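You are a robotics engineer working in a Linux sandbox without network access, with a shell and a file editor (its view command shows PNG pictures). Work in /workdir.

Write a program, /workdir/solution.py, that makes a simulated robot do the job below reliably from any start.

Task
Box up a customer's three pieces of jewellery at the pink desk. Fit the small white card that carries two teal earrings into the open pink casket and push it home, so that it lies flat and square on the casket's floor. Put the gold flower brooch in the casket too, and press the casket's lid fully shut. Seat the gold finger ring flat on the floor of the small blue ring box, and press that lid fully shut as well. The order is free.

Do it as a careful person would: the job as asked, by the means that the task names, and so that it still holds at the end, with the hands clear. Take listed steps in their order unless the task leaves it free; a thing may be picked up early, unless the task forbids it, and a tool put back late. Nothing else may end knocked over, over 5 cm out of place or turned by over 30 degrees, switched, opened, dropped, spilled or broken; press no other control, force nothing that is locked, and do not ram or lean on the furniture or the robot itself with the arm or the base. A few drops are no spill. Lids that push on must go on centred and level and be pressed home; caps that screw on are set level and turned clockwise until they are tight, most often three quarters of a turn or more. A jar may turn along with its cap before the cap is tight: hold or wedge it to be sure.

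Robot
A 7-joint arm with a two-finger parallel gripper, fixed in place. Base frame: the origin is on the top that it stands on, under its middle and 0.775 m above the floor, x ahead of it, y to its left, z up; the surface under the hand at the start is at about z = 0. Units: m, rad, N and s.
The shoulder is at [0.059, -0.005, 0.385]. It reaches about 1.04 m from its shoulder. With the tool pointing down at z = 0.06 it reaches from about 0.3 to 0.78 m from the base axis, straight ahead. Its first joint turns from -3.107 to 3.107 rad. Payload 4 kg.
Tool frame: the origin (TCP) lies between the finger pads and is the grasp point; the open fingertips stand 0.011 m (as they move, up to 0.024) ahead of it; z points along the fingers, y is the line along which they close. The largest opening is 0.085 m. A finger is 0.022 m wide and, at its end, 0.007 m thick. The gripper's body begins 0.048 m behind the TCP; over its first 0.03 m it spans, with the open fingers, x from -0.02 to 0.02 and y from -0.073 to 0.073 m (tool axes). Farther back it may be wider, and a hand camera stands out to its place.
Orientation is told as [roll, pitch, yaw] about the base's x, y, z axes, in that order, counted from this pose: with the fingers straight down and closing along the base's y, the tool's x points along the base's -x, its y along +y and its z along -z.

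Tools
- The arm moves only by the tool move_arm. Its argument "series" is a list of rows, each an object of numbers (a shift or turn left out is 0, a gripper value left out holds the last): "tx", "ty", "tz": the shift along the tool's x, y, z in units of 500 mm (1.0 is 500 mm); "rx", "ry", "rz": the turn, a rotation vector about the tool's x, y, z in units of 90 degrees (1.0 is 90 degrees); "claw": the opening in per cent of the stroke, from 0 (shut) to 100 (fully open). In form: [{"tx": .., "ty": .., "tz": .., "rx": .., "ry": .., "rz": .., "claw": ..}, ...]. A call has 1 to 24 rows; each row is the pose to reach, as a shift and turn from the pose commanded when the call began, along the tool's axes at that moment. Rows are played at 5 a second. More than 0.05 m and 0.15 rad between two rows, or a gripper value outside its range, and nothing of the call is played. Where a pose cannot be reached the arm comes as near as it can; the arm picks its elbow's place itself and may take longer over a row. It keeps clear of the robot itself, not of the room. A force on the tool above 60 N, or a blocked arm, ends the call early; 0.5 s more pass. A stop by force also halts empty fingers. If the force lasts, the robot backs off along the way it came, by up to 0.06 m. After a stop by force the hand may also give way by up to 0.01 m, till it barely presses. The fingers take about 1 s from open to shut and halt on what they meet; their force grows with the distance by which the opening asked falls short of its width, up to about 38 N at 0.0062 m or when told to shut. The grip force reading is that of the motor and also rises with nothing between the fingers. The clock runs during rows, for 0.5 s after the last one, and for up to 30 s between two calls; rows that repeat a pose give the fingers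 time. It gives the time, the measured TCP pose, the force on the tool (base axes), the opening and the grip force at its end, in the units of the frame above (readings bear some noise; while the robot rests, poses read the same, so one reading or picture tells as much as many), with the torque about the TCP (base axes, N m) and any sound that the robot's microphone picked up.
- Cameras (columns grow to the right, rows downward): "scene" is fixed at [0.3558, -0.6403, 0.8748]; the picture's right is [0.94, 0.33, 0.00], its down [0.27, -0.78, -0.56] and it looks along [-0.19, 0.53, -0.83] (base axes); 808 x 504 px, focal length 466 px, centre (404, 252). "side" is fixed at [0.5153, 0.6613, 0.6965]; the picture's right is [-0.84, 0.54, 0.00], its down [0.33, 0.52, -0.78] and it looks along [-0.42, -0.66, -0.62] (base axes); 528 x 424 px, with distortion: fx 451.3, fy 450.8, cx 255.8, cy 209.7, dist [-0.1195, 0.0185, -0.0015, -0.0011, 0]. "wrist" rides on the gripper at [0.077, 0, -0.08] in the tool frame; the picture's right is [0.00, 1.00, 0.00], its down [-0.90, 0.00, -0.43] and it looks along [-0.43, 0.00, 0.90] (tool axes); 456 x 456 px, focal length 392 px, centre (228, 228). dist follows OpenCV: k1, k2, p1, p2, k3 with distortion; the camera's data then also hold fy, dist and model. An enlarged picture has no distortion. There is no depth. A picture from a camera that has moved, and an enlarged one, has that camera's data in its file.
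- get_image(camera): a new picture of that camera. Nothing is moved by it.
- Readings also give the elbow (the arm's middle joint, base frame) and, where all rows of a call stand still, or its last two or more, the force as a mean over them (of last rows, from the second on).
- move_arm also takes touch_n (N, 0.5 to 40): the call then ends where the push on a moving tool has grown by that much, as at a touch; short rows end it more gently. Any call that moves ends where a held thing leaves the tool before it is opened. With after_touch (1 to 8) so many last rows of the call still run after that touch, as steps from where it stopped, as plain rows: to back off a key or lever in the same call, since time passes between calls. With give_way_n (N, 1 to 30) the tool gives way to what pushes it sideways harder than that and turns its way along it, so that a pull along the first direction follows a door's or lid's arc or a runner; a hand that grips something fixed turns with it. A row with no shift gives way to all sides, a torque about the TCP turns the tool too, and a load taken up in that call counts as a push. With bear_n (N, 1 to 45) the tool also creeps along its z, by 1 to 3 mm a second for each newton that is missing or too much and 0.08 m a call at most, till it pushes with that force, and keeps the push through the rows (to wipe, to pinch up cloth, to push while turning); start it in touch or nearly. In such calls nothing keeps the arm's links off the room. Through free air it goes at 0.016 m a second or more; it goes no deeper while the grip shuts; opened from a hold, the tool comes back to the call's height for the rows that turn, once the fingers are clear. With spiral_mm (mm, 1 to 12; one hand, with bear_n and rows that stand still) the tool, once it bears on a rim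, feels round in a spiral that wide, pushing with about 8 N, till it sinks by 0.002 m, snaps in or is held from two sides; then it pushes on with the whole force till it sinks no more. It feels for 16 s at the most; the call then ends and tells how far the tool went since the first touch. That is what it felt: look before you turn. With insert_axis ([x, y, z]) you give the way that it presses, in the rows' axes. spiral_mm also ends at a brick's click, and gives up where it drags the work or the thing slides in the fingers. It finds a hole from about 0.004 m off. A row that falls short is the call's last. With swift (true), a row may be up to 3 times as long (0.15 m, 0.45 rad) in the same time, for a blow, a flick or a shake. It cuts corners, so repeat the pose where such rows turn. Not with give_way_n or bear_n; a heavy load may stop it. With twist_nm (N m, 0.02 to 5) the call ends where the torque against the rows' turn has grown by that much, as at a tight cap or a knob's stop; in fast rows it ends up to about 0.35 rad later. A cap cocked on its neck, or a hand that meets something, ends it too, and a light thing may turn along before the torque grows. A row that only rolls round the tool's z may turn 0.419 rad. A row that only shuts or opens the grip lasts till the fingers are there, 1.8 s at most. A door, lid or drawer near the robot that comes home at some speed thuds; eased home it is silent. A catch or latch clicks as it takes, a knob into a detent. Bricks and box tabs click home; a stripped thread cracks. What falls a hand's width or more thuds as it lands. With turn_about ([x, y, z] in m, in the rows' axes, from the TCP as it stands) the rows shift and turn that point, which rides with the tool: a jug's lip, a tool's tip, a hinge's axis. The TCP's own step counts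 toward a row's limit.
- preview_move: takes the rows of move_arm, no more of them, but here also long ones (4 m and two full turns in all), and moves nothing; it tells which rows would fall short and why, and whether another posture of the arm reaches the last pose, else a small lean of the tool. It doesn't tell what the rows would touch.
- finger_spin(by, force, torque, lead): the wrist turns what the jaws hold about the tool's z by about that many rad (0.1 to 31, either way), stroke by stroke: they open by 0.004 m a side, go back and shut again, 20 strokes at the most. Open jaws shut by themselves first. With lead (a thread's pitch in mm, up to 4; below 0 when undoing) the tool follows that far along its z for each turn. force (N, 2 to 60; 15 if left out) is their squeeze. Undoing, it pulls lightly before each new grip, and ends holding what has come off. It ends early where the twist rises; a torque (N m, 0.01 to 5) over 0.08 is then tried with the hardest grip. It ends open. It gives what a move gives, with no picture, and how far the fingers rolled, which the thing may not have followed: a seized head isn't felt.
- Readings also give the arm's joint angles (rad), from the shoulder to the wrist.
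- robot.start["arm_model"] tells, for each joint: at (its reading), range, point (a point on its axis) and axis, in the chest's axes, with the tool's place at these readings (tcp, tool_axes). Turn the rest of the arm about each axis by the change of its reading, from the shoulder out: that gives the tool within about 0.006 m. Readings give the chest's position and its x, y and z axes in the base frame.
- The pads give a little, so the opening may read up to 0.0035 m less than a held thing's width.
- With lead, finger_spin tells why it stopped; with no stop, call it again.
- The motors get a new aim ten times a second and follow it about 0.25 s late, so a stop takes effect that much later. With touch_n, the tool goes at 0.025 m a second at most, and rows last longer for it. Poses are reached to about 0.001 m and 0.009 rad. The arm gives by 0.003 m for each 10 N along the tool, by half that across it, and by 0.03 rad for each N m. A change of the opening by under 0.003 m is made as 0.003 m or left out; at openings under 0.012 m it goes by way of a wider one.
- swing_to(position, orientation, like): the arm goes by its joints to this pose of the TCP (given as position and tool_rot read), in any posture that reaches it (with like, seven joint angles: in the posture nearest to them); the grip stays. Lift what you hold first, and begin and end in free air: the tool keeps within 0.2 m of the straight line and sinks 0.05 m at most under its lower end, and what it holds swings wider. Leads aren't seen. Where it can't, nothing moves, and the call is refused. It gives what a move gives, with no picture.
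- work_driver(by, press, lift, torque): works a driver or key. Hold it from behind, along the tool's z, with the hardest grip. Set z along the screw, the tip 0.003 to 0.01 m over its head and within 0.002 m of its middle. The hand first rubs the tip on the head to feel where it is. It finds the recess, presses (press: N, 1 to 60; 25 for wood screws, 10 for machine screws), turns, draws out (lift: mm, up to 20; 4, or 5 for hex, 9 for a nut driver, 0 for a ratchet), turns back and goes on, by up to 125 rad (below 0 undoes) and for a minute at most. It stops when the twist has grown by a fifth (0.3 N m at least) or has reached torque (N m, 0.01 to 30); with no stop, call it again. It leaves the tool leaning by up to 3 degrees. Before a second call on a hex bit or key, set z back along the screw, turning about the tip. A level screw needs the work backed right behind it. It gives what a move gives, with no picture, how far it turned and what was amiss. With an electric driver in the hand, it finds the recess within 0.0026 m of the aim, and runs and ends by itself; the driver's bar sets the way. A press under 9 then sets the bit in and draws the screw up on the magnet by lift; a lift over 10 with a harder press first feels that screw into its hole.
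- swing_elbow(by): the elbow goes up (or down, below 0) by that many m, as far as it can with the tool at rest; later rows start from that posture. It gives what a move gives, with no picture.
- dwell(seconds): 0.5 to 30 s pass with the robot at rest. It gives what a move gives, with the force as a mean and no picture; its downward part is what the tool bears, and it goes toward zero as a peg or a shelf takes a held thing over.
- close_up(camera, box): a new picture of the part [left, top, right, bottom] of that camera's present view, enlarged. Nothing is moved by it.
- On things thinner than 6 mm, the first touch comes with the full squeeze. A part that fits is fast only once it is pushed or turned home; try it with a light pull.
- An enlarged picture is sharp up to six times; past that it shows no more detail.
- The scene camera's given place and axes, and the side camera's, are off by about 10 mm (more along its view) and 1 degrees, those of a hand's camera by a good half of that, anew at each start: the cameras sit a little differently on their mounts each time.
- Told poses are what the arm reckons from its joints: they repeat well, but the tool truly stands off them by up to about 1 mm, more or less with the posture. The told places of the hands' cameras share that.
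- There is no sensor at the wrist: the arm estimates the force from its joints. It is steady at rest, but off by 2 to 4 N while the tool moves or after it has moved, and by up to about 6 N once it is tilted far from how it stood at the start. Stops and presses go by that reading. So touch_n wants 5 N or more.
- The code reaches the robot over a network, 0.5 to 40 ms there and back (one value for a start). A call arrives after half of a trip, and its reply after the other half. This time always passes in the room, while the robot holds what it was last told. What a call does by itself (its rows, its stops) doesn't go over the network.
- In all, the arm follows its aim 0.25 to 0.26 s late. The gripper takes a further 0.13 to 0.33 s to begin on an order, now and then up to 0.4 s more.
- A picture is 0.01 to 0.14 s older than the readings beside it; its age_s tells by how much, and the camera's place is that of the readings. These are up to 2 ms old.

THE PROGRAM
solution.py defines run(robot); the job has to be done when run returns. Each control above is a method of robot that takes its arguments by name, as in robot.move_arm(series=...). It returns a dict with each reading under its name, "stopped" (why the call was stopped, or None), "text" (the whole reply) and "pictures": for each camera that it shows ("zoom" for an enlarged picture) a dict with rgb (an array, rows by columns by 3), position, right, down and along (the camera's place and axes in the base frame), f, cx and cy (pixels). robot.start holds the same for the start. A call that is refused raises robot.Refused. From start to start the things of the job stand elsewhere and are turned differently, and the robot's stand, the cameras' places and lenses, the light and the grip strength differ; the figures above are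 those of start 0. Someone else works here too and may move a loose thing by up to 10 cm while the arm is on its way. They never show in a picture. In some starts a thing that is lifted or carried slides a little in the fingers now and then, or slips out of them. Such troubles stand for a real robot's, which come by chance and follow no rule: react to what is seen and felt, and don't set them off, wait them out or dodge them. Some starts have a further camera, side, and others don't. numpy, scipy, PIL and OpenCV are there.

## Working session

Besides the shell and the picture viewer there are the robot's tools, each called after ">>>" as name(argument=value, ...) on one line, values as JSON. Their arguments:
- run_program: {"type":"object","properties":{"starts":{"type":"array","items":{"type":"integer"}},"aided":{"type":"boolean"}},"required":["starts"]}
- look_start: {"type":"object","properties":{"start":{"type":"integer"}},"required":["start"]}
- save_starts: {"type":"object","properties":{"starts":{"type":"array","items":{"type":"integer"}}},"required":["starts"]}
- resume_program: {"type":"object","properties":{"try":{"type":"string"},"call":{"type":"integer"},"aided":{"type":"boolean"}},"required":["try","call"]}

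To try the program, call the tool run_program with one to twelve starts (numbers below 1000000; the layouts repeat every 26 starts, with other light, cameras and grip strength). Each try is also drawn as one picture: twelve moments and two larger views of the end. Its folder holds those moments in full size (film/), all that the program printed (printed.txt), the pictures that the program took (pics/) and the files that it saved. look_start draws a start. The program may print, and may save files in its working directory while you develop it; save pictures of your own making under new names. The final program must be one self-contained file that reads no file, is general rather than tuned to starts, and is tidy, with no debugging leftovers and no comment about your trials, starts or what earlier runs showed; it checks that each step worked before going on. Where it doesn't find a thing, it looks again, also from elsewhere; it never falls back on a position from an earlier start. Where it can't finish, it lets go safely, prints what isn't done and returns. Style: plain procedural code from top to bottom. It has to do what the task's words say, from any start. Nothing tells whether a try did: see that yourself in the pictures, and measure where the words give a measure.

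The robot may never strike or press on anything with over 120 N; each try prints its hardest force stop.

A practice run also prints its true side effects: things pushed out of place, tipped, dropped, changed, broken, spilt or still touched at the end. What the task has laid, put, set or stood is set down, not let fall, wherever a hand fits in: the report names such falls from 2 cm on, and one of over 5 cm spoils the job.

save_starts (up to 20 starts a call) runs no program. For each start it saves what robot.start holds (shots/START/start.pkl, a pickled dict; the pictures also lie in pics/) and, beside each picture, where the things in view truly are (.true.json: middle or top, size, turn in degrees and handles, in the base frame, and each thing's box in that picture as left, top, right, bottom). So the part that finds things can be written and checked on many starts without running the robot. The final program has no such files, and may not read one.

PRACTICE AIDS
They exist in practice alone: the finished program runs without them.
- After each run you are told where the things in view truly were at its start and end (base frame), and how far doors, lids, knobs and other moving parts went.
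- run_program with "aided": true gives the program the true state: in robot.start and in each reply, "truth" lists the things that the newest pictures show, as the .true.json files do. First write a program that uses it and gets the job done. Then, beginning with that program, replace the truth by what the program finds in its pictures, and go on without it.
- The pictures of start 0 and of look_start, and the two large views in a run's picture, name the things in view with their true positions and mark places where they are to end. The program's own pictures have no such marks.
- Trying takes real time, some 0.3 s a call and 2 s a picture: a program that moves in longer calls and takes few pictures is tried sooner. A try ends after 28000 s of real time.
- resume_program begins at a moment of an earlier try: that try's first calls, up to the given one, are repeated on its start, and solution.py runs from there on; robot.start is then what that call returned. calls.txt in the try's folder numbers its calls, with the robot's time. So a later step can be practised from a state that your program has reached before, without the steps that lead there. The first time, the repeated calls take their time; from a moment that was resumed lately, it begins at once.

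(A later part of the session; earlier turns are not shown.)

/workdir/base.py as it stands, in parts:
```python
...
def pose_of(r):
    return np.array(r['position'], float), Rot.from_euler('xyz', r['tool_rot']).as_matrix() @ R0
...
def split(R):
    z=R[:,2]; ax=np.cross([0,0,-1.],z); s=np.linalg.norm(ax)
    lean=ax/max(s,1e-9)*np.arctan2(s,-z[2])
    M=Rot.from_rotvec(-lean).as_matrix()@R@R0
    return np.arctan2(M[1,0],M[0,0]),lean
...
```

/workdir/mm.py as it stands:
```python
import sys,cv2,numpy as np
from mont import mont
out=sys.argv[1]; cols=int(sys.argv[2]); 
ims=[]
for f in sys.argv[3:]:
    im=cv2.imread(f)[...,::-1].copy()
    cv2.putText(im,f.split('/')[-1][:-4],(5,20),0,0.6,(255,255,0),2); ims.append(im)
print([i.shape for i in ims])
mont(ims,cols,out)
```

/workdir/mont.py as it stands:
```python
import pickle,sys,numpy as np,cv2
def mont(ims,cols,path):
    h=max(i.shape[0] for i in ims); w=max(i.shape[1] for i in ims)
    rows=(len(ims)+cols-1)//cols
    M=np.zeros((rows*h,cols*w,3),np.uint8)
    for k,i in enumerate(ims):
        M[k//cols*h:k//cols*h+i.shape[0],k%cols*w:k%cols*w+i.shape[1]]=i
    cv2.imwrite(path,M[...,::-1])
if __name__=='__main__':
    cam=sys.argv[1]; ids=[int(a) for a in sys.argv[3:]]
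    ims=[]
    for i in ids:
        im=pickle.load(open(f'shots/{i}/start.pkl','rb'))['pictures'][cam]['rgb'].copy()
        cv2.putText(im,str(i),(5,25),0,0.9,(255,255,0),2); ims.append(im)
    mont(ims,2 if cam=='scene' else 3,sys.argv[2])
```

>>> run_program(starts=[5,1], aided=true)

```text
start 5: the program ran to its end; ended at 67 s after 56 calls; force stops 0; side effects: none; picture: runs/006_start5/film.png
truly, at the start (base frame, m): drop earring card middle [0.226, -0.248, 0.005], turned -135.0 degrees; pink trinket casket top [0.283, -0.099, 0.024], turned -45.0 degrees; flower brooch middle [0.238, 0.109, 0.005], turned 36.0 degrees; pink trinket casket lid middle [0.327, -0.055, 0.078], turned to 100.0 degrees (shut 0.0, open 100.0); finger ring middle [0.446, -0.231, 0.003], turned -58.0 degrees; blue ring box top [0.403, -0.191, 0.012], turned -135.0 degrees; blue ring box lid middle [0.431, -0.219, 0.043], turned to 100.0 degrees (shut 0.0, open 100.0); owl picture tile middle [0.509, -0.306, 0.14], turned -138.0 degrees; cash register seven key middle [0.529, -0.403, 0.155], slid to -0.0 (shut 0.0, open 0.003); church picture tile middle [0.431, -0.384, 0.14], turned -133.0 degrees; rose picture tile middle [0.586, -0.229, 0.14], turned -127.0 degrees; cash register four key middle [0.5, -0.433, 0.142], slid to -0.0 (shut 0.0, open 0.003); cash register eight key middle [0.559, -0.433, 0.155], slid to -0.0 (shut 0.0, open 0.003); lace box lid middle [0.492, -0.306, 0.082], turned -133.0 degrees; cash register five key middle [0.529, -0.462, 0.142], slid to -0.0 (shut 0.0, open 0.003); cash register one key middle [0.47, -0.463, 0.129], slid to -0.0 (shut 0.0, open 0.003)
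truly, at the end (base frame, m): drop earring card middle [0.226, -0.248, 0.005], turned -135.0 degrees; pink trinket casket top [0.283, -0.099, 0.024], turned -45.0 degrees; flower brooch middle [0.238, 0.109, 0.005], turned 36.0 degrees; pink trinket casket lid middle [0.327, -0.055, 0.078], turned to 100.0 degrees (shut 0.0, open 100.0); finger ring middle [0.446, -0.231, 0.003], turned -58.0 degrees; blue ring box top [0.403, -0.191, 0.012], turned -135.0 degrees; blue ring box lid middle [0.431, -0.219, 0.043], turned to 100.0 degrees (shut 0.0, open 100.0); marker cap middle [0.497, 0.114, 0.164], turned -135.0 degrees; nail varnish middle [0.375, 0.17, 0.04], turned -137.0 degrees; pompom pen middle [0.508, 0.153, 0.103], turned -135.0 degrees; nail varnish middle [0.401, 0.146, 0.04], turned -135.0 degrees; nail varnish middle [0.399, 0.194, 0.04], turned -133.0 degrees; lattice basket middle [0.424, 0.194, 0.061], turned -135.0 degrees; nail varnish middle [0.425, 0.169, 0.04], turned -133.0 degrees; nail varnish middle [0.424, 0.219, 0.04], turned -133.0 degrees; marker pen middle [0.497, 0.114, 0.087], turned -135.0 degrees
truly, parts that move: pink trinket casket lid turns from 0 (shut) to 100 (open) degrees: 100 at the start, 100 to 100 on the way, 100 at the end; blue ring box lid turns from 0 (shut) to 100 (open) degrees: 100 at the start, 100 to 100 on the way, 100 at the end; cash register seven key slides from 0 (shut) to 3 (open) mm: -0 at the start, -0 to -0 on the way, -0 at the end; cash register four key slides from 0 (shut) to 3 (open) mm: -0 at the start, -0 to -0 on the way, -0 at the end; cash register eight key slides from 0 (shut) to 3 (open) mm: -0 at the start, -0 to -0 on the way, -0 at the end; cash register five key slides from 0 (shut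) to 3 (open) mm: -0 at the start, -0 to -0 on the way, -0 at the end; cash register one key slides from 0 (shut) to 3 (open) mm: -0 at the start, -0 to -0 on the way, -0 at the end; cash register nine key slides from 0 (shut) to 3 (open) mm: -0 at the start, -0 to -0 on the way, -0 at the end
032 -0.1907  0.2601] [ 0.    -0.005  2.206] F [-0.2 -1.6 -1.5] w 0.0852 0.1 [-0.532  0.382 -0.026  1.902  0.01   0.862 -0.435] None [] 
snap rb2 0.8s
travel t=36.7 [ 0.415  -0.2082  0.1501] [-0.002 -0.004  2.195] F [-2.5 -1.1 -1.6] w 0.0852 0.1 [-0.541  0.625 -0.009  1.958  0.003  0.56  -0.415] None [] 
snap rb3 0.5s
travel t=39.7 [ 0.403  -0.1908  0.13  ] [ 0.004 -0.004 -2.588] F [ 0.9 -1.2 -0.6] w 0.0852 0.1 [-0.78   0.689 -0.386  2.026  0.513  0.518  0.574] None [] 
snap rb4 0.6s
travel t=43.0 [ 0.403  -0.1906  0.1301] [ 0.002 -0.005 -0.882] F [0.4 0.8 0. ] w 0.0852 0.1 [-1.054  0.831 -0.815  2.021  0.955  0.721  1.88 ] None [] 
snap rb5 0.7s
travel t=44.7 [ 0.4027 -0.1923  0.086 ] [-0.002  0.004 -0.785] F [ 0.4 -1.3 -0.3] w 0.0852 0.1 [-1.004  0.922 -0.733  2.025  1.077  0.653  1.883] None [] 
snap rb6 0.5s
travel t=46.0 [ 0.4029 -0.1908  0.1694] [ 0.003 -0.002 -0.988] F [ 0.1 -1.8 -1.8] w 0.0852 0.0 [-1.105  0.761 -0.89   1.993  0.838  0.801  1.873] None [] 
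travel t=54.0 [ 0.3061 -0.1091  0.2396] [-0.005 -0.003  0.785] F [-1.4 -0.1 -0.1] w 0.0852 0.0 [-0.264  0.18   0.185  2.311 -0.056  0.649 -1.868] None [] 
snap ck0 0.5s
travel t=54.9 [ 0.3049 -0.1094  0.1606] [0.003 0.002 0.784] F [-0.2 -0.5  0.5] w 0.0852 0.0 [-0.325  0.419  0.129  2.41  -0.166  0.323 -1.758] None [] 
snap ck1 0.4s
travel t=57.6 [ 0.3064 -0.1088  0.2002] [-0.002 -0.002  1.991] F [-1.1 -1.2  0.1] w 0.0852 0.1 [-0.616  0.307 -0.234  2.354  0.145  0.492 -0.887] None [] 
snap ck2 0.7s
travel t=58.6 [ 0.3063 -0.1084  0.2495] [-0.003  0.     1.99 ] F [-0.4 -1.8 -0.6] w 0.0852 0.1 [-0.656  0.173 -0.265  2.278  0.066  0.696 -0.808] None [] 
travel t=60.1 [ 0.2097 -0.224   0.2497] [-0.002  0.15   2.157] F [-0.3 -1.5 -1.3] w 0.0852 0.0 [-1.265  0.086 -0.293  2.402  0.051  0.508 -0.054] None [] 
snap card0 0.5s
snap card1 0.4s
travel t=60.9 [ 0.2096 -0.2241  0.2496] [0.    0.15  2.156] F [ 0.1 -1.2 -0.5] w 0.0852 0.3 [-1.264  0.086 -0.293  2.402  0.054  0.508 -0.056] None [] 
travel t=62.7 [ 0.4209 -0.2149  0.2503] [0.003 0.152 2.606] F [-0.5 -2.5  1.3] w 0.0852 0.1 [-0.85   0.401 -0.41   1.976  0.276  0.66  -0.264] None [] 
snap ring0 0.8s
snap ring1 0.4s
travel t=63.5 [ 0.4204 -0.2152  0.2507] [0.002 0.153 2.604] F [-1.1 -1.7  1.1] w 0.0852 0.0 [-0.852  0.4   -0.41   1.977  0.276  0.656 -0.262] None [] 
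travel t=66.6 [0.2902 0.1405 0.2509] [ 0.003  0.152 -2.593] F [ 0.8 -1.4 -0.3] w 0.0852 0.0 [-0.271  0.141 -0.888  2.386  0.244  0.527 -0.258] None [] 
snap brooch0 0.5s
snap brooch1 0.5s

start 1: the program ran to its end; ended at 62 s after 56 calls; force stops 0; side effects: none; picture: runs/006_start1/film.png
truly, at the start (base frame, m): drop earring card middle [-0.051, -0.179, 0.005], turned 20.0 degrees; pink trinket casket top [0.13, -0.27, 0.024], turned -90.0 degrees; flower brooch middle [0.285, -0.185, 0.005], turned -177.0 degrees; pink trinket casket lid middle [0.193, -0.27, 0.078], turned to 100.0 degrees (shut 0.0, open 100.0); finger ring middle [0.023, -0.313, 0.003], turned 166.0 degrees; blue ring box top [0.15, -0.42, 0.012], turned 180.0 degrees; blue ring box lid middle [0.15, -0.46, 0.043], turned to 100.0 degrees (shut 0.0, open 100.0); church picture tile middle [0.033, -0.576, 0.14], turned -178.0 degrees; owl picture tile middle [0.143, -0.576, 0.14], turned 177.0 degrees; lace box lid middle [0.132, -0.564, 0.082], turned -178.0 degrees; lace-covered box middle [0.132, -0.564, 0.041], turned -178.0 degrees; ring box middle [0.15, -0.42, 0.01], turned 180.0 degrees; pink desk middle drawer middle [-0.002, -0.37, -0.105], slid to 0.0 (shut 0.0, open 0.22); trinket casket middle [0.13, -0.27, 0.02], turned -90.0 degrees; cash register item key middle [0.047, -0.784, 0.142], slid to -0.0 (shut 0.0, open 0.003)
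truly, at the end (base frame, m): drop earring card middle [-0.051, -0.179, 0.005], turned 20.0 degrees; pink trinket casket top [0.13, -0.27, 0.024], turned -90.0 degrees; flower brooch middle [0.285, -0.185, 0.005], turned -177.0 degrees; pink trinket casket lid middle [0.193, -0.27, 0.078], turned to 100.0 degrees (shut 0.0, open 100.0); finger ring middle [0.023, -0.313, 0.003], turned 166.0 degrees; blue ring box top [0.15, -0.42, 0.012], turned 180.0 degrees; blue ring box lid middle [0.15, -0.46, 0.043], turned to 100.0 degrees (shut 0.0, open 100.0); marker cap middle [0.432, -0.271, 0.164], turned 180.0 degrees; pompom pen middle [0.467, -0.251, 0.103], turned 180.0 degrees; nail varnish middle [0.387, -0.181, 0.04], turned 180.0 degrees; nail varnish middle [0.386, -0.145, 0.04], turned 178.0 degrees; marker pen middle [0.432, -0.271, 0.087], turned 180.0 degrees; size marker middle [0.326, -0.256, 0.009], turned -130.0 degrees; card terminal ok key middle [0.253, -0.297, 0.02], slid to -0.0 (shut 0.0, open 0.003); lattice basket middle [0.437, -0.163, 0.061], turned 180.0 degrees; nail varnish middle [0.421, -0.181, 0.04], turned -178.0 degrees
truly, parts that move: pink trinket casket lid turns from 0 (shut) to 100 (open) degrees: 100 at the start, 100 to 100 on the way, 100 at the end; blue ring box lid turns from 0 (shut) to 100 (open) degrees: 100 at the start, 100 to 100 on the way, 100 at the end; pink desk middle drawer slides from 0 (shut) to 220 (open) mm: 0 at the start, 0 to 0 on the way, 0 at the end; cash register item key slides from 0 (shut) to 3 (open) mm: -0 at the start, -0 to -0 on the way, -0 at the end; card terminal ok key slides from 0 (shut) to 3 (open) mm: -0 at the start, -0 to -0 on the way, -0 at the end; cash register clear key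 slides from 0 (shut) to 3 (open) mm: -0 at the start, -0 to -0 on the way, -0 at the end; cash register seven key slides from 0 (shut) to 3 (open) mm: -0 at the start, -0 to -0 on the way, -0 at the end; cash register four key slides from 0 (shut) to 3 (open) mm: -0 at the start, -0 to -0 on the way, -0 at the end
496 -0.4195  0.2603] [-0.003  0.002  1.41 ] F [ 0.2 -1.1  1.4] w 0.0853 0.1 [-1.466  0.454 -0.141  1.789  0.075  0.902 -0.438] None [] 
snap rb2 0.5s
travel t=33.9 [ 0.147  -0.4395  0.1497] [ 0.007 -0.007  1.412] F [ 2.4 -1.3  1.2] w 0.0853 0.0 [-1.433  0.682 -0.087  1.826  0.099  0.646 -0.443] None [] 
snap rb3 0.6s
travel t=36.8 [ 0.1504 -0.4201  0.1299] [0.002 0.007 2.917] F [ 0.1 -1.5  0.1] w 0.0853 0.1 [-1.693  0.759 -0.489  1.902  0.581  0.618  0.611] None [] 
snap rb4 0.8s
travel t=40.1 [ 0.1496 -0.4203  0.1295] [-0.007 -0.004 -1.67 ] F [ 1.7 -1.2  0.6] w 0.0853 0.0 [-1.908  0.911 -0.874  1.89   0.969  0.838  1.974] None [] 
snap rb5 0.5s
travel t=41.1 [ 0.1506 -0.4194  0.0853] [ 0.     0.005 -1.574] F [ 1.1 -1.9  0.3] w 0.0853 0.0 [-1.885  1.004 -0.827  1.897  1.079  0.78   1.991] None [] 
snap rb6 0.4s
travel t=42.2 [ 0.1486 -0.42    0.17  ] [ 0.005 -0.002 -1.775] F [ 0.2 -0.3  0.7] w 0.0853 0.0 [-1.958  0.843 -0.944  1.869  0.873  0.904  1.95 ] None [] 
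travel t=50.3 [ 0.1363 -0.2946  0.2403] [ 0.005  0.002 -0.001] F [ 1.1 -0.9  0. ] w 0.0853 0.0 [-1.19   0.253  0.157  2.201 -0.059  0.698 -1.754] None [] 
snap ck0 0.5s
travel t=51.4 [ 0.1362 -0.2945  0.1594] [0.002 0.005 0.   ] F [0.6 0.  0.1] w 0.0853 0.1 [-1.239  0.464  0.101  2.3   -0.108  0.386 -1.714] None [] 
snap ck1 0.5s
travel t=54.0 [ 0.1366 -0.294   0.2007] [-0.002  0.005  1.202] F [ 0.9 -0.4  0.3] w 0.0853 0.0 [-1.525  0.363 -0.26   2.255  0.183  0.538 -0.813] None [] 
snap ck2 0.7s
travel t=55.1 [ 0.1363 -0.2935  0.25  ] [-0.002  0.005  1.201] F [-0.8 -0.6  0.1] w 0.0853 0.0 [-1.564  0.241 -0.29   2.185  0.106  0.723 -0.738] None [] 
travel t=57.1 [-0.0826 -0.2299  0.2491] [-0.003  0.141  1.016] F [ 1.3 -1.9  0.6] w 0.0853 0.1 [-2.171  0.082 -0.037  2.4   -0.002  0.517  0.01 ] None [] 
snap card0 0.5s
snap card1 0.4s
travel t=57.9 [-0.0825 -0.2305  0.2503] [-0.002  0.143  1.018] F [ 1.  -1.6  0.2] w 0.0853 0.0 [-2.168  0.08  -0.037  2.398  0.002  0.52   0.005] None [] 
travel t=59.3 [ 0.0273 -0.2826  0.2495] [0.    0.154 1.45 ] F [ 1.1  0.1 -0.7] w 0.0853 0.0 [-1.881  0.112 -0.208  2.37   0.054  0.51  -0.059] None [] 
snap ring0 0.7s
snap ring1 0.4s
travel t=60.1 [ 0.0265 -0.2833  0.2494] [0.002 0.154 1.45 ] F [ 1.6 -0.8 -0.9] w 0.0853 0.1 [-1.881  0.115 -0.206  2.367  0.056  0.51  -0.061] None [] 
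travel t=62.4 [ 0.268  -0.1702  0.2508] [0.002 0.146 2.459] F [ 0.5 -1.2  0.1] w 0.0853 0.0 [-1.333  0.113 -0.689  2.389  0.155  0.522 -0.159] None [] 
snap brooch0 0.5s
snap brooch1 0.5s
```

```bash
cd /workdir; d=runs/006_start5; python3 mm.py v/a.png 4 $d/sv{0,1,2,3,4,5,6,7,8}.png $d/ring1.png $d/rb{0,6}.png; grep travel $d/printed.txt | head -12 | cut -c1-170
```

```text
[(456, 456, 3), (456, 456, 3), (456, 456, 3), (456, 456, 3), (456, 456, 3), (456, 456, 3), (456, 456, 3), (456, 456, 3), (456, 456, 3), (456, 456, 3), (456, 456, 3), (456, 456, 3)]
travel t=4.9 [ 0.1511 -0.3166  0.3086] [-0.002  0.264  1.855] F [-0.4 -0.6 -0.7] w 0.0852 0.0 [-1.056  0.005  0.246  2.248 -0.01   0.627  0.023] None [] 
travel t=6.6 [ 0.3175 -0.2074  0.3106] [0.002 0.257 2.459] F [-0.5  0.  -0.7] w 0.0852 0.1 [-0.723  0.016 -0.042  2.227  0.005  0.642 -0.007] None [] 
travel t=8.4 [ 0.3893 -0.0237  0.3104] [0.    0.267 3.074] F [ 0.4 -0.2  0.1] w 0.0852 0.0 [-0.398  0.017 -0.323  2.229  0.005  0.628  0.005] None [] 
travel t=10.9 [0.3434 0.1697 0.3108] [-0.004  0.26  -2.608] F [ 1.8 -1.7  1.1] w 0.0852 0.0 [-0.066  0.033 -0.606  2.215  0.026  0.641 -0.021] None [] 
travel t=12.7 [0.1925 0.3005 0.3099] [ 0.003  0.264 -1.976] F [-0.6 -1.6 -1.1] w 0.0852 0.1 [ 0.164  0.056 -1.009  2.218  0.086  0.63  -0.063] None [] 
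travel t=16.0 [0.4881 0.1646 0.3391] [-0.001  0.431 -2.775] F [-1.2 -2.2  0.1] w 0.0852 0.0 [-0.124  0.215 -0.574  1.991  0.26   0.55  -0.241] None [] 
travel t=17.9 [ 0.5134 -0.0718  0.3402] [-0.004  0.441  2.985] F [ 0.9  0.  -0.6] w 0.0852 0.1 [-0.517  0.188 -0.408  2.005  0.166  0.525 -0.15 ] None [] 
travel t=20.6 [ 0.4168 -0.2883  0.3412] [0.004 0.436 2.457] F [ 0.9 -0.7 -0.1] w 0.0852 0.1 [-0.819  0.171 -0.161  2.004  0.075  0.534 -0.075] None [] 
travel t=22.3 [ 0.2623 -0.4138  0.3398] [-0.005  0.436  2.023] F [ 1.8  0.2 -0.2] w 0.0852 0.0 [-1.094  0.169  0.035  2.007 -0.03   0.529  0.033] None [] 
travel t=29.0 [ 0.4032 -0.1907  0.2604] [ 0.    -0.002 -1.087] F [-0.3 -1.8 -0.6] w 0.0852 0.0 [-1.073  0.506 -0.794  1.888  0.447  0.93   2.122] None [] 
travel t=29.7 [ 0.4032 -0.1908  0.2603] [ 0.    -0.003 -1.086] F [-1.2  0.2 -1.1] w 0.0852 0.2 [-1.072  0.504 -0.794  1.89   0.447  0.93   2.122] None [] 
travel t=32.6 [ 0.4025 -0.1914  0.2592] [-0.002  0.003 -2.59 ] F [-0.6  0.  -0.9] w 0.0852 0.1 [-0.801  0.412 -0.384  1.899  0.194  0.866  0.873] None [] 
```

View /workdir/v/a.png

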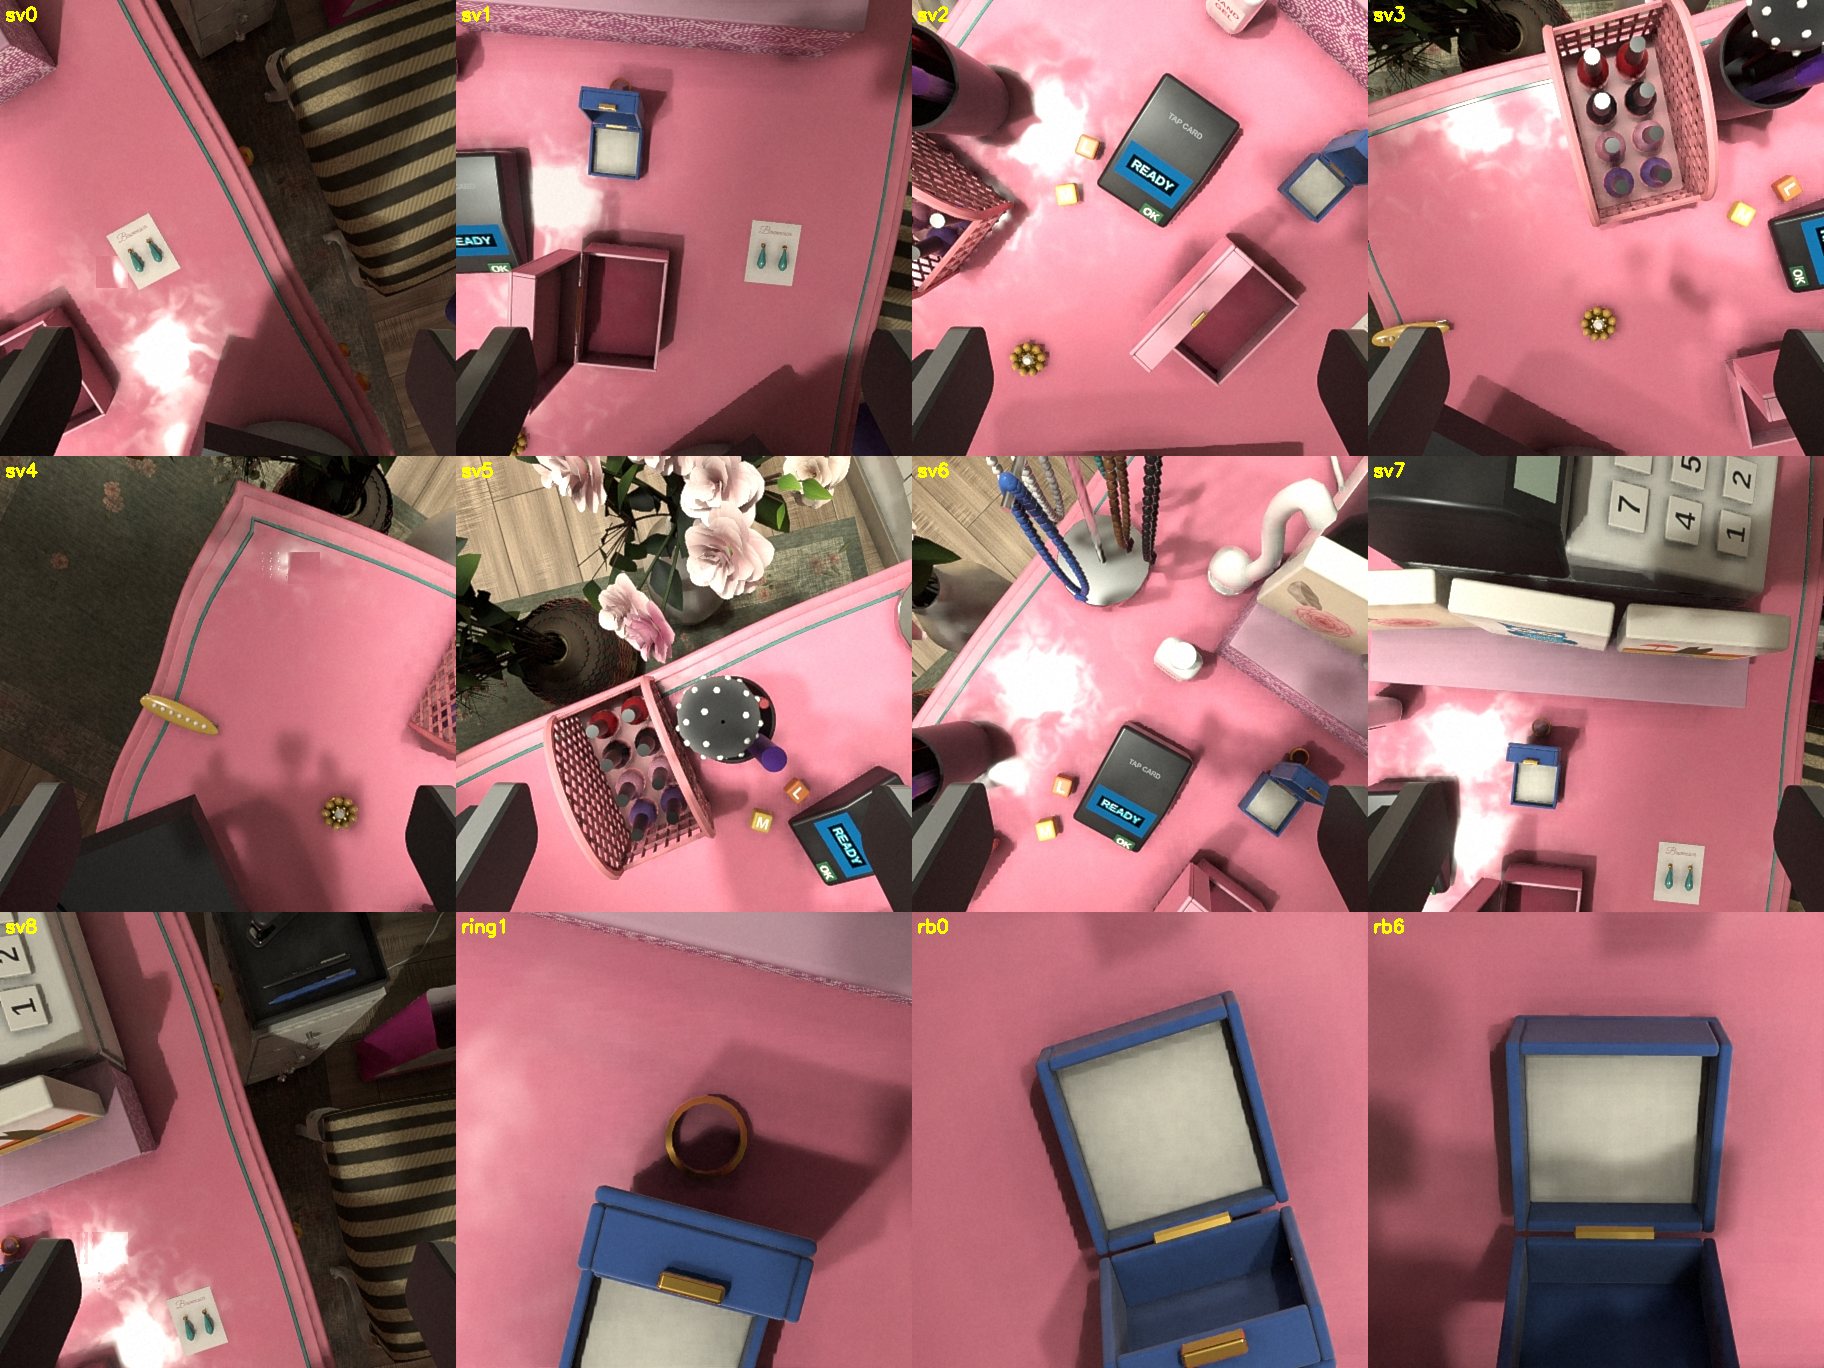

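```bash
cd /workdir
cat > cal0.py <<'E'
import pickle,sys,glob,numpy as np,cv2
from scipy.spatial.transform import Rotation as Rot
from scipy.optimize import least_squares
from base import pose_of
np.set_printoptions(precision=4,suppress=True,linewidth=200)
def load(f):
    d=pickle.load(open(f,'rb')); p=d['pic']
    return dict(rgb=np.asarray(p['rgb']),C=np.array(p['position']),A=np.array([p['right'],p['down'],p['along']]).T,f=p['f'],c=np.array([p['cx'],p['cy']]),tool=pose_of(d['state']),name=f.split('/')[-1][:-4])
def fix(v,x):
    R=v['tool'][1]
    return v['C']+R@x[:3], R@Rot.from_rotvec(x[3:6]).as_matrix()@R.T@v['A']
def calib(d):
    V=[load(f) for f in sorted(glob.glob(d+'/*.pkl')) if 'scene' not in f]
    sift=cv2.SIFT_create(1500); 
    for v in V:
        k,de=sift.detectAndCompute(cv2.cvtColor(v['rgb'],cv2.COLOR_RGB2GRAY),None); v['k']=np.array([q.pt for q in k]); v['d']=de
    M=[]; bf=cv2.BFMatcher()
    def rays(v,uv,x):
        C,A=fix(v,x); r=np.c_[(uv+0.5-v['c'])/v['f'],np.ones(len(uv))]@A.T; return C,r/np.linalg.norm(r,axis=1)[:,None]
    def res(i,j,a,b,x):
        C1,r1=rays(V[i],a,x); C2,r2=rays(V[j],b,x); n=np.cross(r1,r2); s=np.linalg.norm(n,axis=1)
        return n@(C2-C1)/s, s, (np.cross(C2-C1,r2)*n).sum(1)/s**2
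    for i in range(len(V)):
        for j in range(i):
            if np.linalg.norm(V[i]['C']-V[j]['C'])<0.05 or len(V[i]['k'])<3 or len(V[j]['k'])<3: continue
            m=[a for a,b in bf.knnMatch(V[i]['d'],V[j]['d'],k=2) if a.distance<0.65*b.distance]
            if not m: continue
            a=V[i]['k'][[q.queryIdx for q in m]]; b=V[j]['k'][[q.trainIdx for q in m]]
            e,s,t=res(i,j,a,b,np.zeros(6)); ok=(abs(e)<0.02)&(s>0.1)&(t>0.14)&(t<0.7)
            if ok.sum()>3: M.append((i,j,a[ok][:40],b[ok][:40]))
    f=lambda x: np.r_[np.concatenate([res(*m,x)[0] for m in M])/0.0005,x[:3]/0.005,x[3:]/0.01]
    x=np.zeros(6)
    for sc in (10,3,1): x=least_squares(f,x,loss='cauchy',f_scale=sc).x
    r=f(x); print(d,len(r),x,'median res mm',np.median(abs(r))*0.5)
    return V,x
if __name__=='__main__':
    for d in sys.argv[1:]:
        V,x=calib(d); np.save(d+'/cal.npy',x)
        print(np.array([np.r_[v['tool'][1].T@(v['C']-v['tool'][0]),v['tool'][1].T@v['A'][:,2]] for v in V]).std(0))
        for v in V[:3]: print(v['name'],v['f'],v['c'],v['tool'][1].T@(v['C']-v['tool'][0]))
E
python3 cal0.py runs/006_start5 runs/006_start1
```

```text
runs/006_start5 456 [-0.0051 -0.0042  0.015   0.0027  0.0009 -0.006 ] median res mm 1.1787578359541024
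[0.0005 0.0006 0.0001 0.0006 0.0006 0.0003]
brooch0 391.7 [228. 228.] [ 0.0762 -0.0002 -0.0799]
brooch1 1363.5 [233.2 142.7] [ 0.076  -0.0002 -0.0797]
card0 391.7 [228. 228.] [ 0.0772  0.0008 -0.0798]
runs/006_start1 302 [ 0.0047  0.0011 -0.0124  0.0005  0.0026  0.0125] median res mm 0.923678757482289
[0.0004 0.0005 0.0002 0.0008 0.0008 0.0003]
brooch0 391.7 [228. 228.] [ 0.0776  0.0003 -0.0799]
brooch1 1275.9 [231.3 456. ] [ 0.0776  0.0002 -0.0799]
card0 391.7 [228. 228.] [ 0.0772 -0.0006 -0.0798]
```

```bash
cd /workdir; cat > cal1.py <<'E'
from cal0 import *
from scipy.ndimage import map_coordinates
def proj(v,P,x):
    C,A=fix(v,x); q=(P-C)@A; return q[...,:2]/q[...,2:]*v['f']+v['c']-0.5
def place(P,b): 
    c,s=np.cos(b[2]),np.sin(b[2]); return np.c_[b[0]+c*P[:,0]-s*P[:,1],b[1]+s*P[:,0]+c*P[:,1],P[:,2]]
def white_edges(v,b,x,h=0.019,zr=0.021,zf=0.012):
    C,A=fix(v,x); c,s=np.cos(b[2]),np.sin(b[2]); d=C[:2]-b[:2]; l=np.array([c*d[0]+s*d[1],-s*d[0]+c*d[1]])
    P=[];N=[]
    for n in ([1,0],[-1,0],[0,1],[0,-1]):
        n=np.array(n); t=np.array([-n[1],n[0]]); z=zr if l@n>h else zf
        for a in np.linspace(-0.011,0.011,12): P.append([*(n*h+t*a),z]); N.append([*n,0])
    return np.array(P),np.array(N,float)
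def measure(v,b,x,rng):
    P,N=white_edges(v,b,x); o=np.linspace(-rng,rng,81)
    Q=np.array([proj(v,place(P+N*k,b),x) for k in o]); g=cv2.GaussianBlur(v['rgb'].astype(np.float32),(0,0),0.8)
    im=np.minimum(g[...,0],g[...,1])
    pr=map_coordinates(im,[Q[...,1],Q[...,0]],order=1); dg=pr[:-2]-pr[2:]; k=dg.argmax(0)
    w=np.clip(dg-0.5*dg.max(0),0,None)*(abs(np.arange(79)[:,None]-k)<12); oo=(w*o[1:-1,None]).sum(0)/(w.sum(0)+1e-9)
    return P,N,proj(v,place(P+N*oo[:,None],b),x)
def resid(v,obs,b,x,h=0.019):
    P,N,uv=obs; C,A=fix(v,x); r=np.c_[(uv+0.5-v['c'])/v['f'],np.ones(len(uv))]@A.T
    W=C+r*((P[:,2]-C[2])/r[:,2])[:,None]; c,s=np.cos(b[2]),np.sin(b[2]); d=W[:,:2]-b[:2]
    return (c*d[:,0]+s*d[:,1])*N[:,0]+(-s*d[:,0]+c*d[:,1])*N[:,1]-h
if __name__=='__main__':
  for d,b0 in (('runs/006_start5',[0.4031,-0.1909,-np.pi/4]),('runs/006_start1',[0.15,-0.42,-np.pi/2])):
    V=[load(f) for f in sorted(glob.glob(d+'/rb*.pkl'))+[d+'/sv1.pkl',d+'/sv7.pkl']]; O=[]; x=np.zeros(6)
    for v in V:
        b=np.array(b0)
        for rng in (0.012,0.004,0.002):
            o=measure(v,b,x,rng); s=least_squares(lambda q:resid(v,o,q[:3],x,q[3])/0.0003,np.r_[b,0.019],loss='cauchy',x_scale=0.001); b=s.x[:3]
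        print(v['name'],s.x-np.r_[b0,0],np.std(s.fun)*0.3); O.append(o)
    for useT in (0,1):
        if useT:
            for v in V:
                p,R=v['tool']; v['C']=p+R@[0.077,0,-0.0798]; v['A']=R@np.array([[0,1,0],[-0.9027,0,-0.4303],[-0.4303,0,0.9027]]).T
        f=lambda q: np.r_[np.concatenate([resid(v,o,q[6:9],q[:6],q[9]) for v,o in zip(V,O)])/0.002,q[:3]/0.005,q[3:6]/0.01]
        s=least_squares(f,np.r_[np.zeros(6),b0,0.019],loss='soft_l1',x_scale=0.001); print(s.x); 
        print((s.fun[:-6].reshape(len(V),4,12).mean(2)*2).round(2).T)
        if not useT: np.save(d+'/cal.npy',s.x[:6])
E
python3 cal1.py
```

```text
rb0 [ 0.0023  0.0021 -0.0089  0.0201] 0.24421648934150397
rb1 [ 0.0028 -0.0045 -0.0075  0.0209] 0.32055337580092447
rb2 [-0.0046 -0.0064 -0.0085  0.0199] 0.3828184432846841
rb3 [-0.0091 -0.0019 -0.0158  0.0193] 1.080447562690948
rb4 [ 0.0012 -0.0042 -0.0025  0.0207] 0.994872127122441
rb5 [ 0.0036  0.0016 -0.012   0.0206] 0.6732171711667515
rb6 [ 0.0047  0.0016 -0.0019  0.0207] 0.9132377015679326
sv1 [-0.002  -0.0012  0.0112  0.0206] 0.17486408702915227
sv7 [-0.0059  0.0011 -0.0092  0.0207] 0.48625126792499224
[-0.004  -0.0068  0.0136 -0.0062 -0.0015 -0.0031  0.4016 -0.1916 -0.7873  0.0192]
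[[ 0.54  1.49  0.86 -3.76 -1.37 -0.21 -0.26 -0.56  1.1 ]
 [-0.5  -0.09 -1.27  0.59  0.35 -0.8  -0.59  2.    0.16]
 [-0.27  1.03 -1.29 -3.06  1.55 -0.35 -0.73  1.34  1.04]
 [ 0.4   0.72  1.12 -0.15 -2.23  0.47 -1.2  -0.31  0.5 ]]
[-0.0041 -0.0068  0.0134 -0.0058 -0.0008 -0.0035  0.4022 -0.191  -0.7859  0.0192]
[[ 0.79  1.45  0.98 -4.04 -1.37 -0.58 -0.16 -0.54  1.1 ]
 [-0.78 -0.08 -1.41  0.87  0.37 -0.49 -0.69  1.95  0.13]
 [-0.35  1.14 -1.2  -3.12  1.45 -0.24 -0.82  1.26  1.04]
 [ 0.47  0.56  1.02 -0.08 -2.1   0.32 -1.05 -0.26  0.47]]
rb0 [-0.0003 -0.0021  0.009   0.0194] 0.5747243702393855
rb1 [-0.0029 -0.0009  0.0099  0.0199] 0.08433378631711962
rb2 [-0.001   0.0015  0.0087  0.0193] 0.6248398257472491
rb3 [-0.0015  0.0027  0.0068  0.019 ] 0.8622975942420277
rb4 [-0.0008 -0.0021  0.0097  0.0205] 0.5652755525559656
rb5 [-0.0005  0.0002  0.0124  0.019 ] 0.7180254797094253
rb6 [0.0004 0.0008 0.0145 0.0191] 0.30417039807651935
sv1 [-0.0026 -0.0002  0.0039  0.0204] 0.23342191017538313
sv7 [-0.0064  0.0012  0.0167  0.0203] 0.32760247947423854
[ 0.0015  0.0005 -0.0037  0.0024  0.0025  0.013   0.1493 -0.42   -1.5702  0.02  ]
[[ 1.08  0.08 -0.32 -4.3   1.7  -0.76 -0.97  3.99  0.41]
 [-0.6   0.13  0.63  1.27 -0.26  0.3   0.57 -2.4   0.7 ]
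 [-0.77 -0.24  0.22 -0.19  1.38 -1.26 -0.42  1.03 -0.56]
 [-0.15  0.65 -1.32 -1.02  0.03 -0.01 -0.86  0.14  1.69]]
[ 0.0019  0.0006 -0.0044  0.003   0.002   0.0119  0.1489 -0.4196 -1.5692  0.02  ]
[[ 1.07 -0.03 -0.15 -4.3   1.49 -0.67 -0.86  4.33  0.31]
 [-0.6   0.19  0.4   1.24 -0.01  0.28  0.56 -2.78  0.74]
 [-0.93 -0.34  0.22 -0.15  1.52 -1.13 -0.2   0.78 -0.59]
 [-0.01  0.72 -1.36 -1.07 -0.08 -0.12 -1.03  0.33  1.66]]
```

```bash
cd /workdir; cat > or1.py <<'E'
from cal1 import *
from mont import mont
def ortho(v,x,b,z,half,n):
    g=(np.arange(n)+0.5)/n*2*half-half; X,Y=np.meshgrid(g,-g)
    uv=proj(v,place(np.c_[X.ravel(),Y.ravel(),np.full(n*n,z)],b),x).reshape(n,n,2).astype(np.float32)
    return cv2.remap(v['rgb'],uv[...,0],uv[...,1],cv2.INTER_LINEAR)
if __name__=='__main__':
    ims=[]
    for d,b0 in (('runs/006_start5',[0.4031,-0.1909,-np.pi/4]),('runs/006_start1',[0.15,-0.42,-np.pi/2])):
        x=np.load(d+'/cal.npy')
        for k in (0,1,2,4,6):
            im=ortho(load(d+'/rb%d.pkl'%k),x,b0,0.021,0.03,360).copy()
            cv2.rectangle(im,(180-114,180-114),(180+114,180+114),(255,255,0),1); ims.append(im)
    mont(ims,5,'v/a.png')
E
python3 or1.py
```

```text
(no output)
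```

View /workdir/v/a.png

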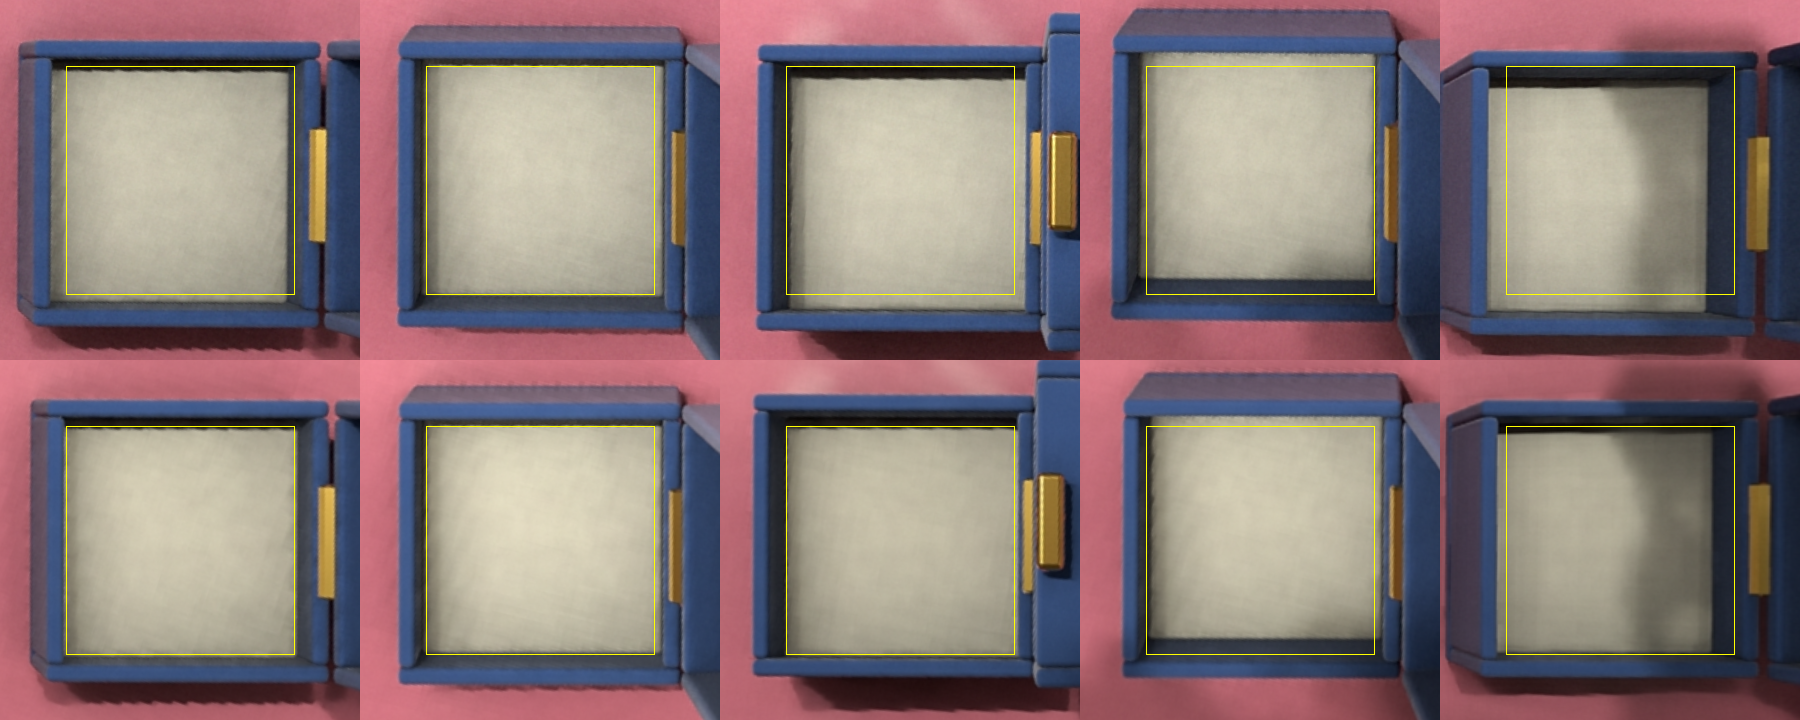

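```bash
cd /workdir; python3 - <<'E'
import json,glob
seen=set()
for i in (1,4,6,7,15,22):
  for f in glob.glob(f'shots/{i}/pics/*.true.json'):
    for t in json.load(open(f))['things']:
        if ('box' in t['name'] or 'casket' in t['name'] or 'terminal' in t['name'] or 'clip' in t['name'] or 'marker' in t['name']) and t['name'] not in seen:
            seen.add(t['name']); t.pop('box',0); print(t)
E
cat > cal2.py <<'E'
from cal1 import *
import cal1
cal1.white_edges.__defaults__=(0.021,0.0205,0.012)
for d,b0 in (('runs/006_start5',[0.4031,-0.1909,-np.pi/4]),('runs/006_start1',[0.15,-0.42,-np.pi/2])):
    V=[load(d+'/%s.pkl'%n) for n in 'rb0 rb1 rb2 rb4 rb5 rb6 sv1'.split()]; x=np.load(d+'/cal.npy'); b=np.array(b0)
    for rng in (0.005,0.003,0.002):
        O=[measure(v,b,x,rng) for v in V]
        f=lambda q: np.r_[np.concatenate([resid(v,o,q[6:9],q[:6],q[9]) for v,o in zip(V,O)])/0.001,q[:3]/0.005,q[3:6]/0.01]
        s=least_squares(f,np.r_[x,b,0.021],loss='soft_l1',x_scale=0.001); x=s.x[:6]; b=s.x[6:9]
    print(s.x); print((s.fun[:-6].reshape(len(V),4,12).mean(2)).round(2).T); np.save(d+'/cal.npy',s.x[:6])
    for v in V:
        p,R=v['tool']; v['C']=p+R@[0.077,0,-0.0798]; v['A']=R@np.array([[0,1,0],[-0.9027,0,-0.4303],[-0.4303,0,0.9027]]).T
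    s=least_squares(f,s.x,loss='soft_l1',x_scale=0.001)
    print(s.x); print((s.fun[:-6].reshape(len(V),4,12).mean(2)).round(2).T)
E
python3 cal2.py
```

```text
{'name': 'pink trinket casket', 'top': [0.13, -0.27, 0.024], 'size': [0.105, 0.07], 'yaw': -90.0}
{'name': 'pink trinket casket lid', 'centre': [0.193, -0.27, 0.078], 'handles': [[0.186, -0.27, 0.121]], 'moves': 'turns', 'axis': [0.0, 1.0, 0.0], 'pivot': [0.17, -0.27, 0.041], 'now': 100.0, 'shut_open': [0.0, 100.0]}
{'name': 'blue ring box', 'top': [0.15, -0.42, 0.012], 'size': [0.038, 0.038], 'yaw': 180.0}
{'name': 'blue ring box lid', 'centre': [0.15, -0.46, 0.043], 'handles': [[0.15, -0.455, 0.07]], 'moves': 'turns', 'axis': [1.0, 0.0, 0.0], 'pivot': [0.15, -0.444, 0.021], 'now': 100.0, 'shut_open': [0.0, 100.0]}
{'name': 'lace box lid', 'centre': [0.132, -0.564, 0.082], 'size': [0.333, 0.089, 0.012], 'yaw': -178.0, 'tilt': 0, 'foot_top_z': [0.076, 0.088]}
{'name': 'lace-covered box', 'centre': [0.132, -0.564, 0.041], 'size': [0.329, 0.085, 0.082], 'yaw': -178.0, 'tilt': 0, 'foot_top_z': [0.0, 0.082]}
{'name': 'ring box', 'centre': [0.15, -0.42, 0.01], 'size': [0.048, 0.048, 0.02], 'yaw': 180.0, 'tilt': 0, 'foot_top_z': [0.0, 0.02]}
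{'name': 'trinket casket', 'centre': [0.13, -0.27, 0.02], 'size': [0.115, 0.08, 0.04], 'yaw': -90.0, 'tilt': 0, 'foot_top_z': [0.0, 0.04]}
{'name': 'marker cap', 'centre': [0.432, -0.271, 0.164], 'size': [0.016, 0.016, 0.059], 'yaw': 180.0, 'tilt': 0, 'foot_top_z': [0.135, 0.194]}
{'name': 'marker pen', 'centre': [0.432, -0.271, 0.087], 'size': [0.015, 0.015, 0.166], 'yaw': 180.0, 'tilt': 0, 'foot_top_z': [0.004, 0.17]}
{'name': 'card terminal ok key', 'centre': [0.253, -0.297, 0.02], 'handles': [[0.253, -0.296, 0.021]], 'moves': 'slides', 'axis': [0.06, -0.44, -0.9], 'now': -0.0, 'shut_open': [0.0, 0.003]}
{'name': 'card terminal', 'centre': [0.28, -0.345, 0.021], 'size': [0.082, 0.12, 0.042], 'yaw': -172.0, 'tilt': 0, 'foot_top_z': [0.0, 0.042]}
[-0.0114 -0.0045  0.0206  0.0007  0.0159 -0.0017  0.402  -0.192  -0.7894  0.0198]
[[ 0.21  0.28  0.21  0.89  0.37  0.1   1.88]
 [ 0.8   0.06  0.61  0.17  0.02 -0.14  0.88]
 [-0.61 -0.08 -0.75  0.42 -0.89 -0.63  0.24]
 [-0.51 -0.03 -0.17 -0.12 -0.54 -0.55 -0.17]]
[-0.0116 -0.0043  0.0203  0.0013  0.0168 -0.0011  0.4026 -0.1915 -0.7894  0.0198]
[[ 0.45  0.23  0.26  0.88  0.01  0.23  1.91]
 [ 0.53  0.08  0.55  0.21  0.31 -0.25  0.83]
 [-0.65  0.01 -0.68  0.27 -0.72 -0.66  0.17]
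 [-0.48 -0.16 -0.25  0.06 -0.75 -0.45 -0.12]]
[-0.0008  0.0008 -0.0038  0.0027  0.0128  0.0129  0.1496 -0.4205 -1.5716  0.0201]
[[ 0.18  0.39 -0.09  1.18  0.32  0.52  0.21]
 [ 0.64 -0.03  0.77 -0.15  0.26  0.11  0.37]
 [-0.79  0.13 -0.74  0.45 -1.04 -0.77  0.43]
 [-0.55 -0.4  -0.75  0.13 -0.1  -0.9   0.53]]
[ 0.0001  0.0006 -0.0052  0.0032  0.0113  0.0085  0.1493 -0.4201 -1.5675  0.0203]
[[ 0.15  0.29  0.04  1.    0.39  0.69  0.16]
 [ 0.62 -0.01  0.55  0.09  0.29  0.12  0.3 ]
 [-0.96 -0.01 -0.82  0.59 -0.9  -0.52  0.26]
 [-0.44 -0.32 -0.76  0.05 -0.22 -1.06  0.56]]
```

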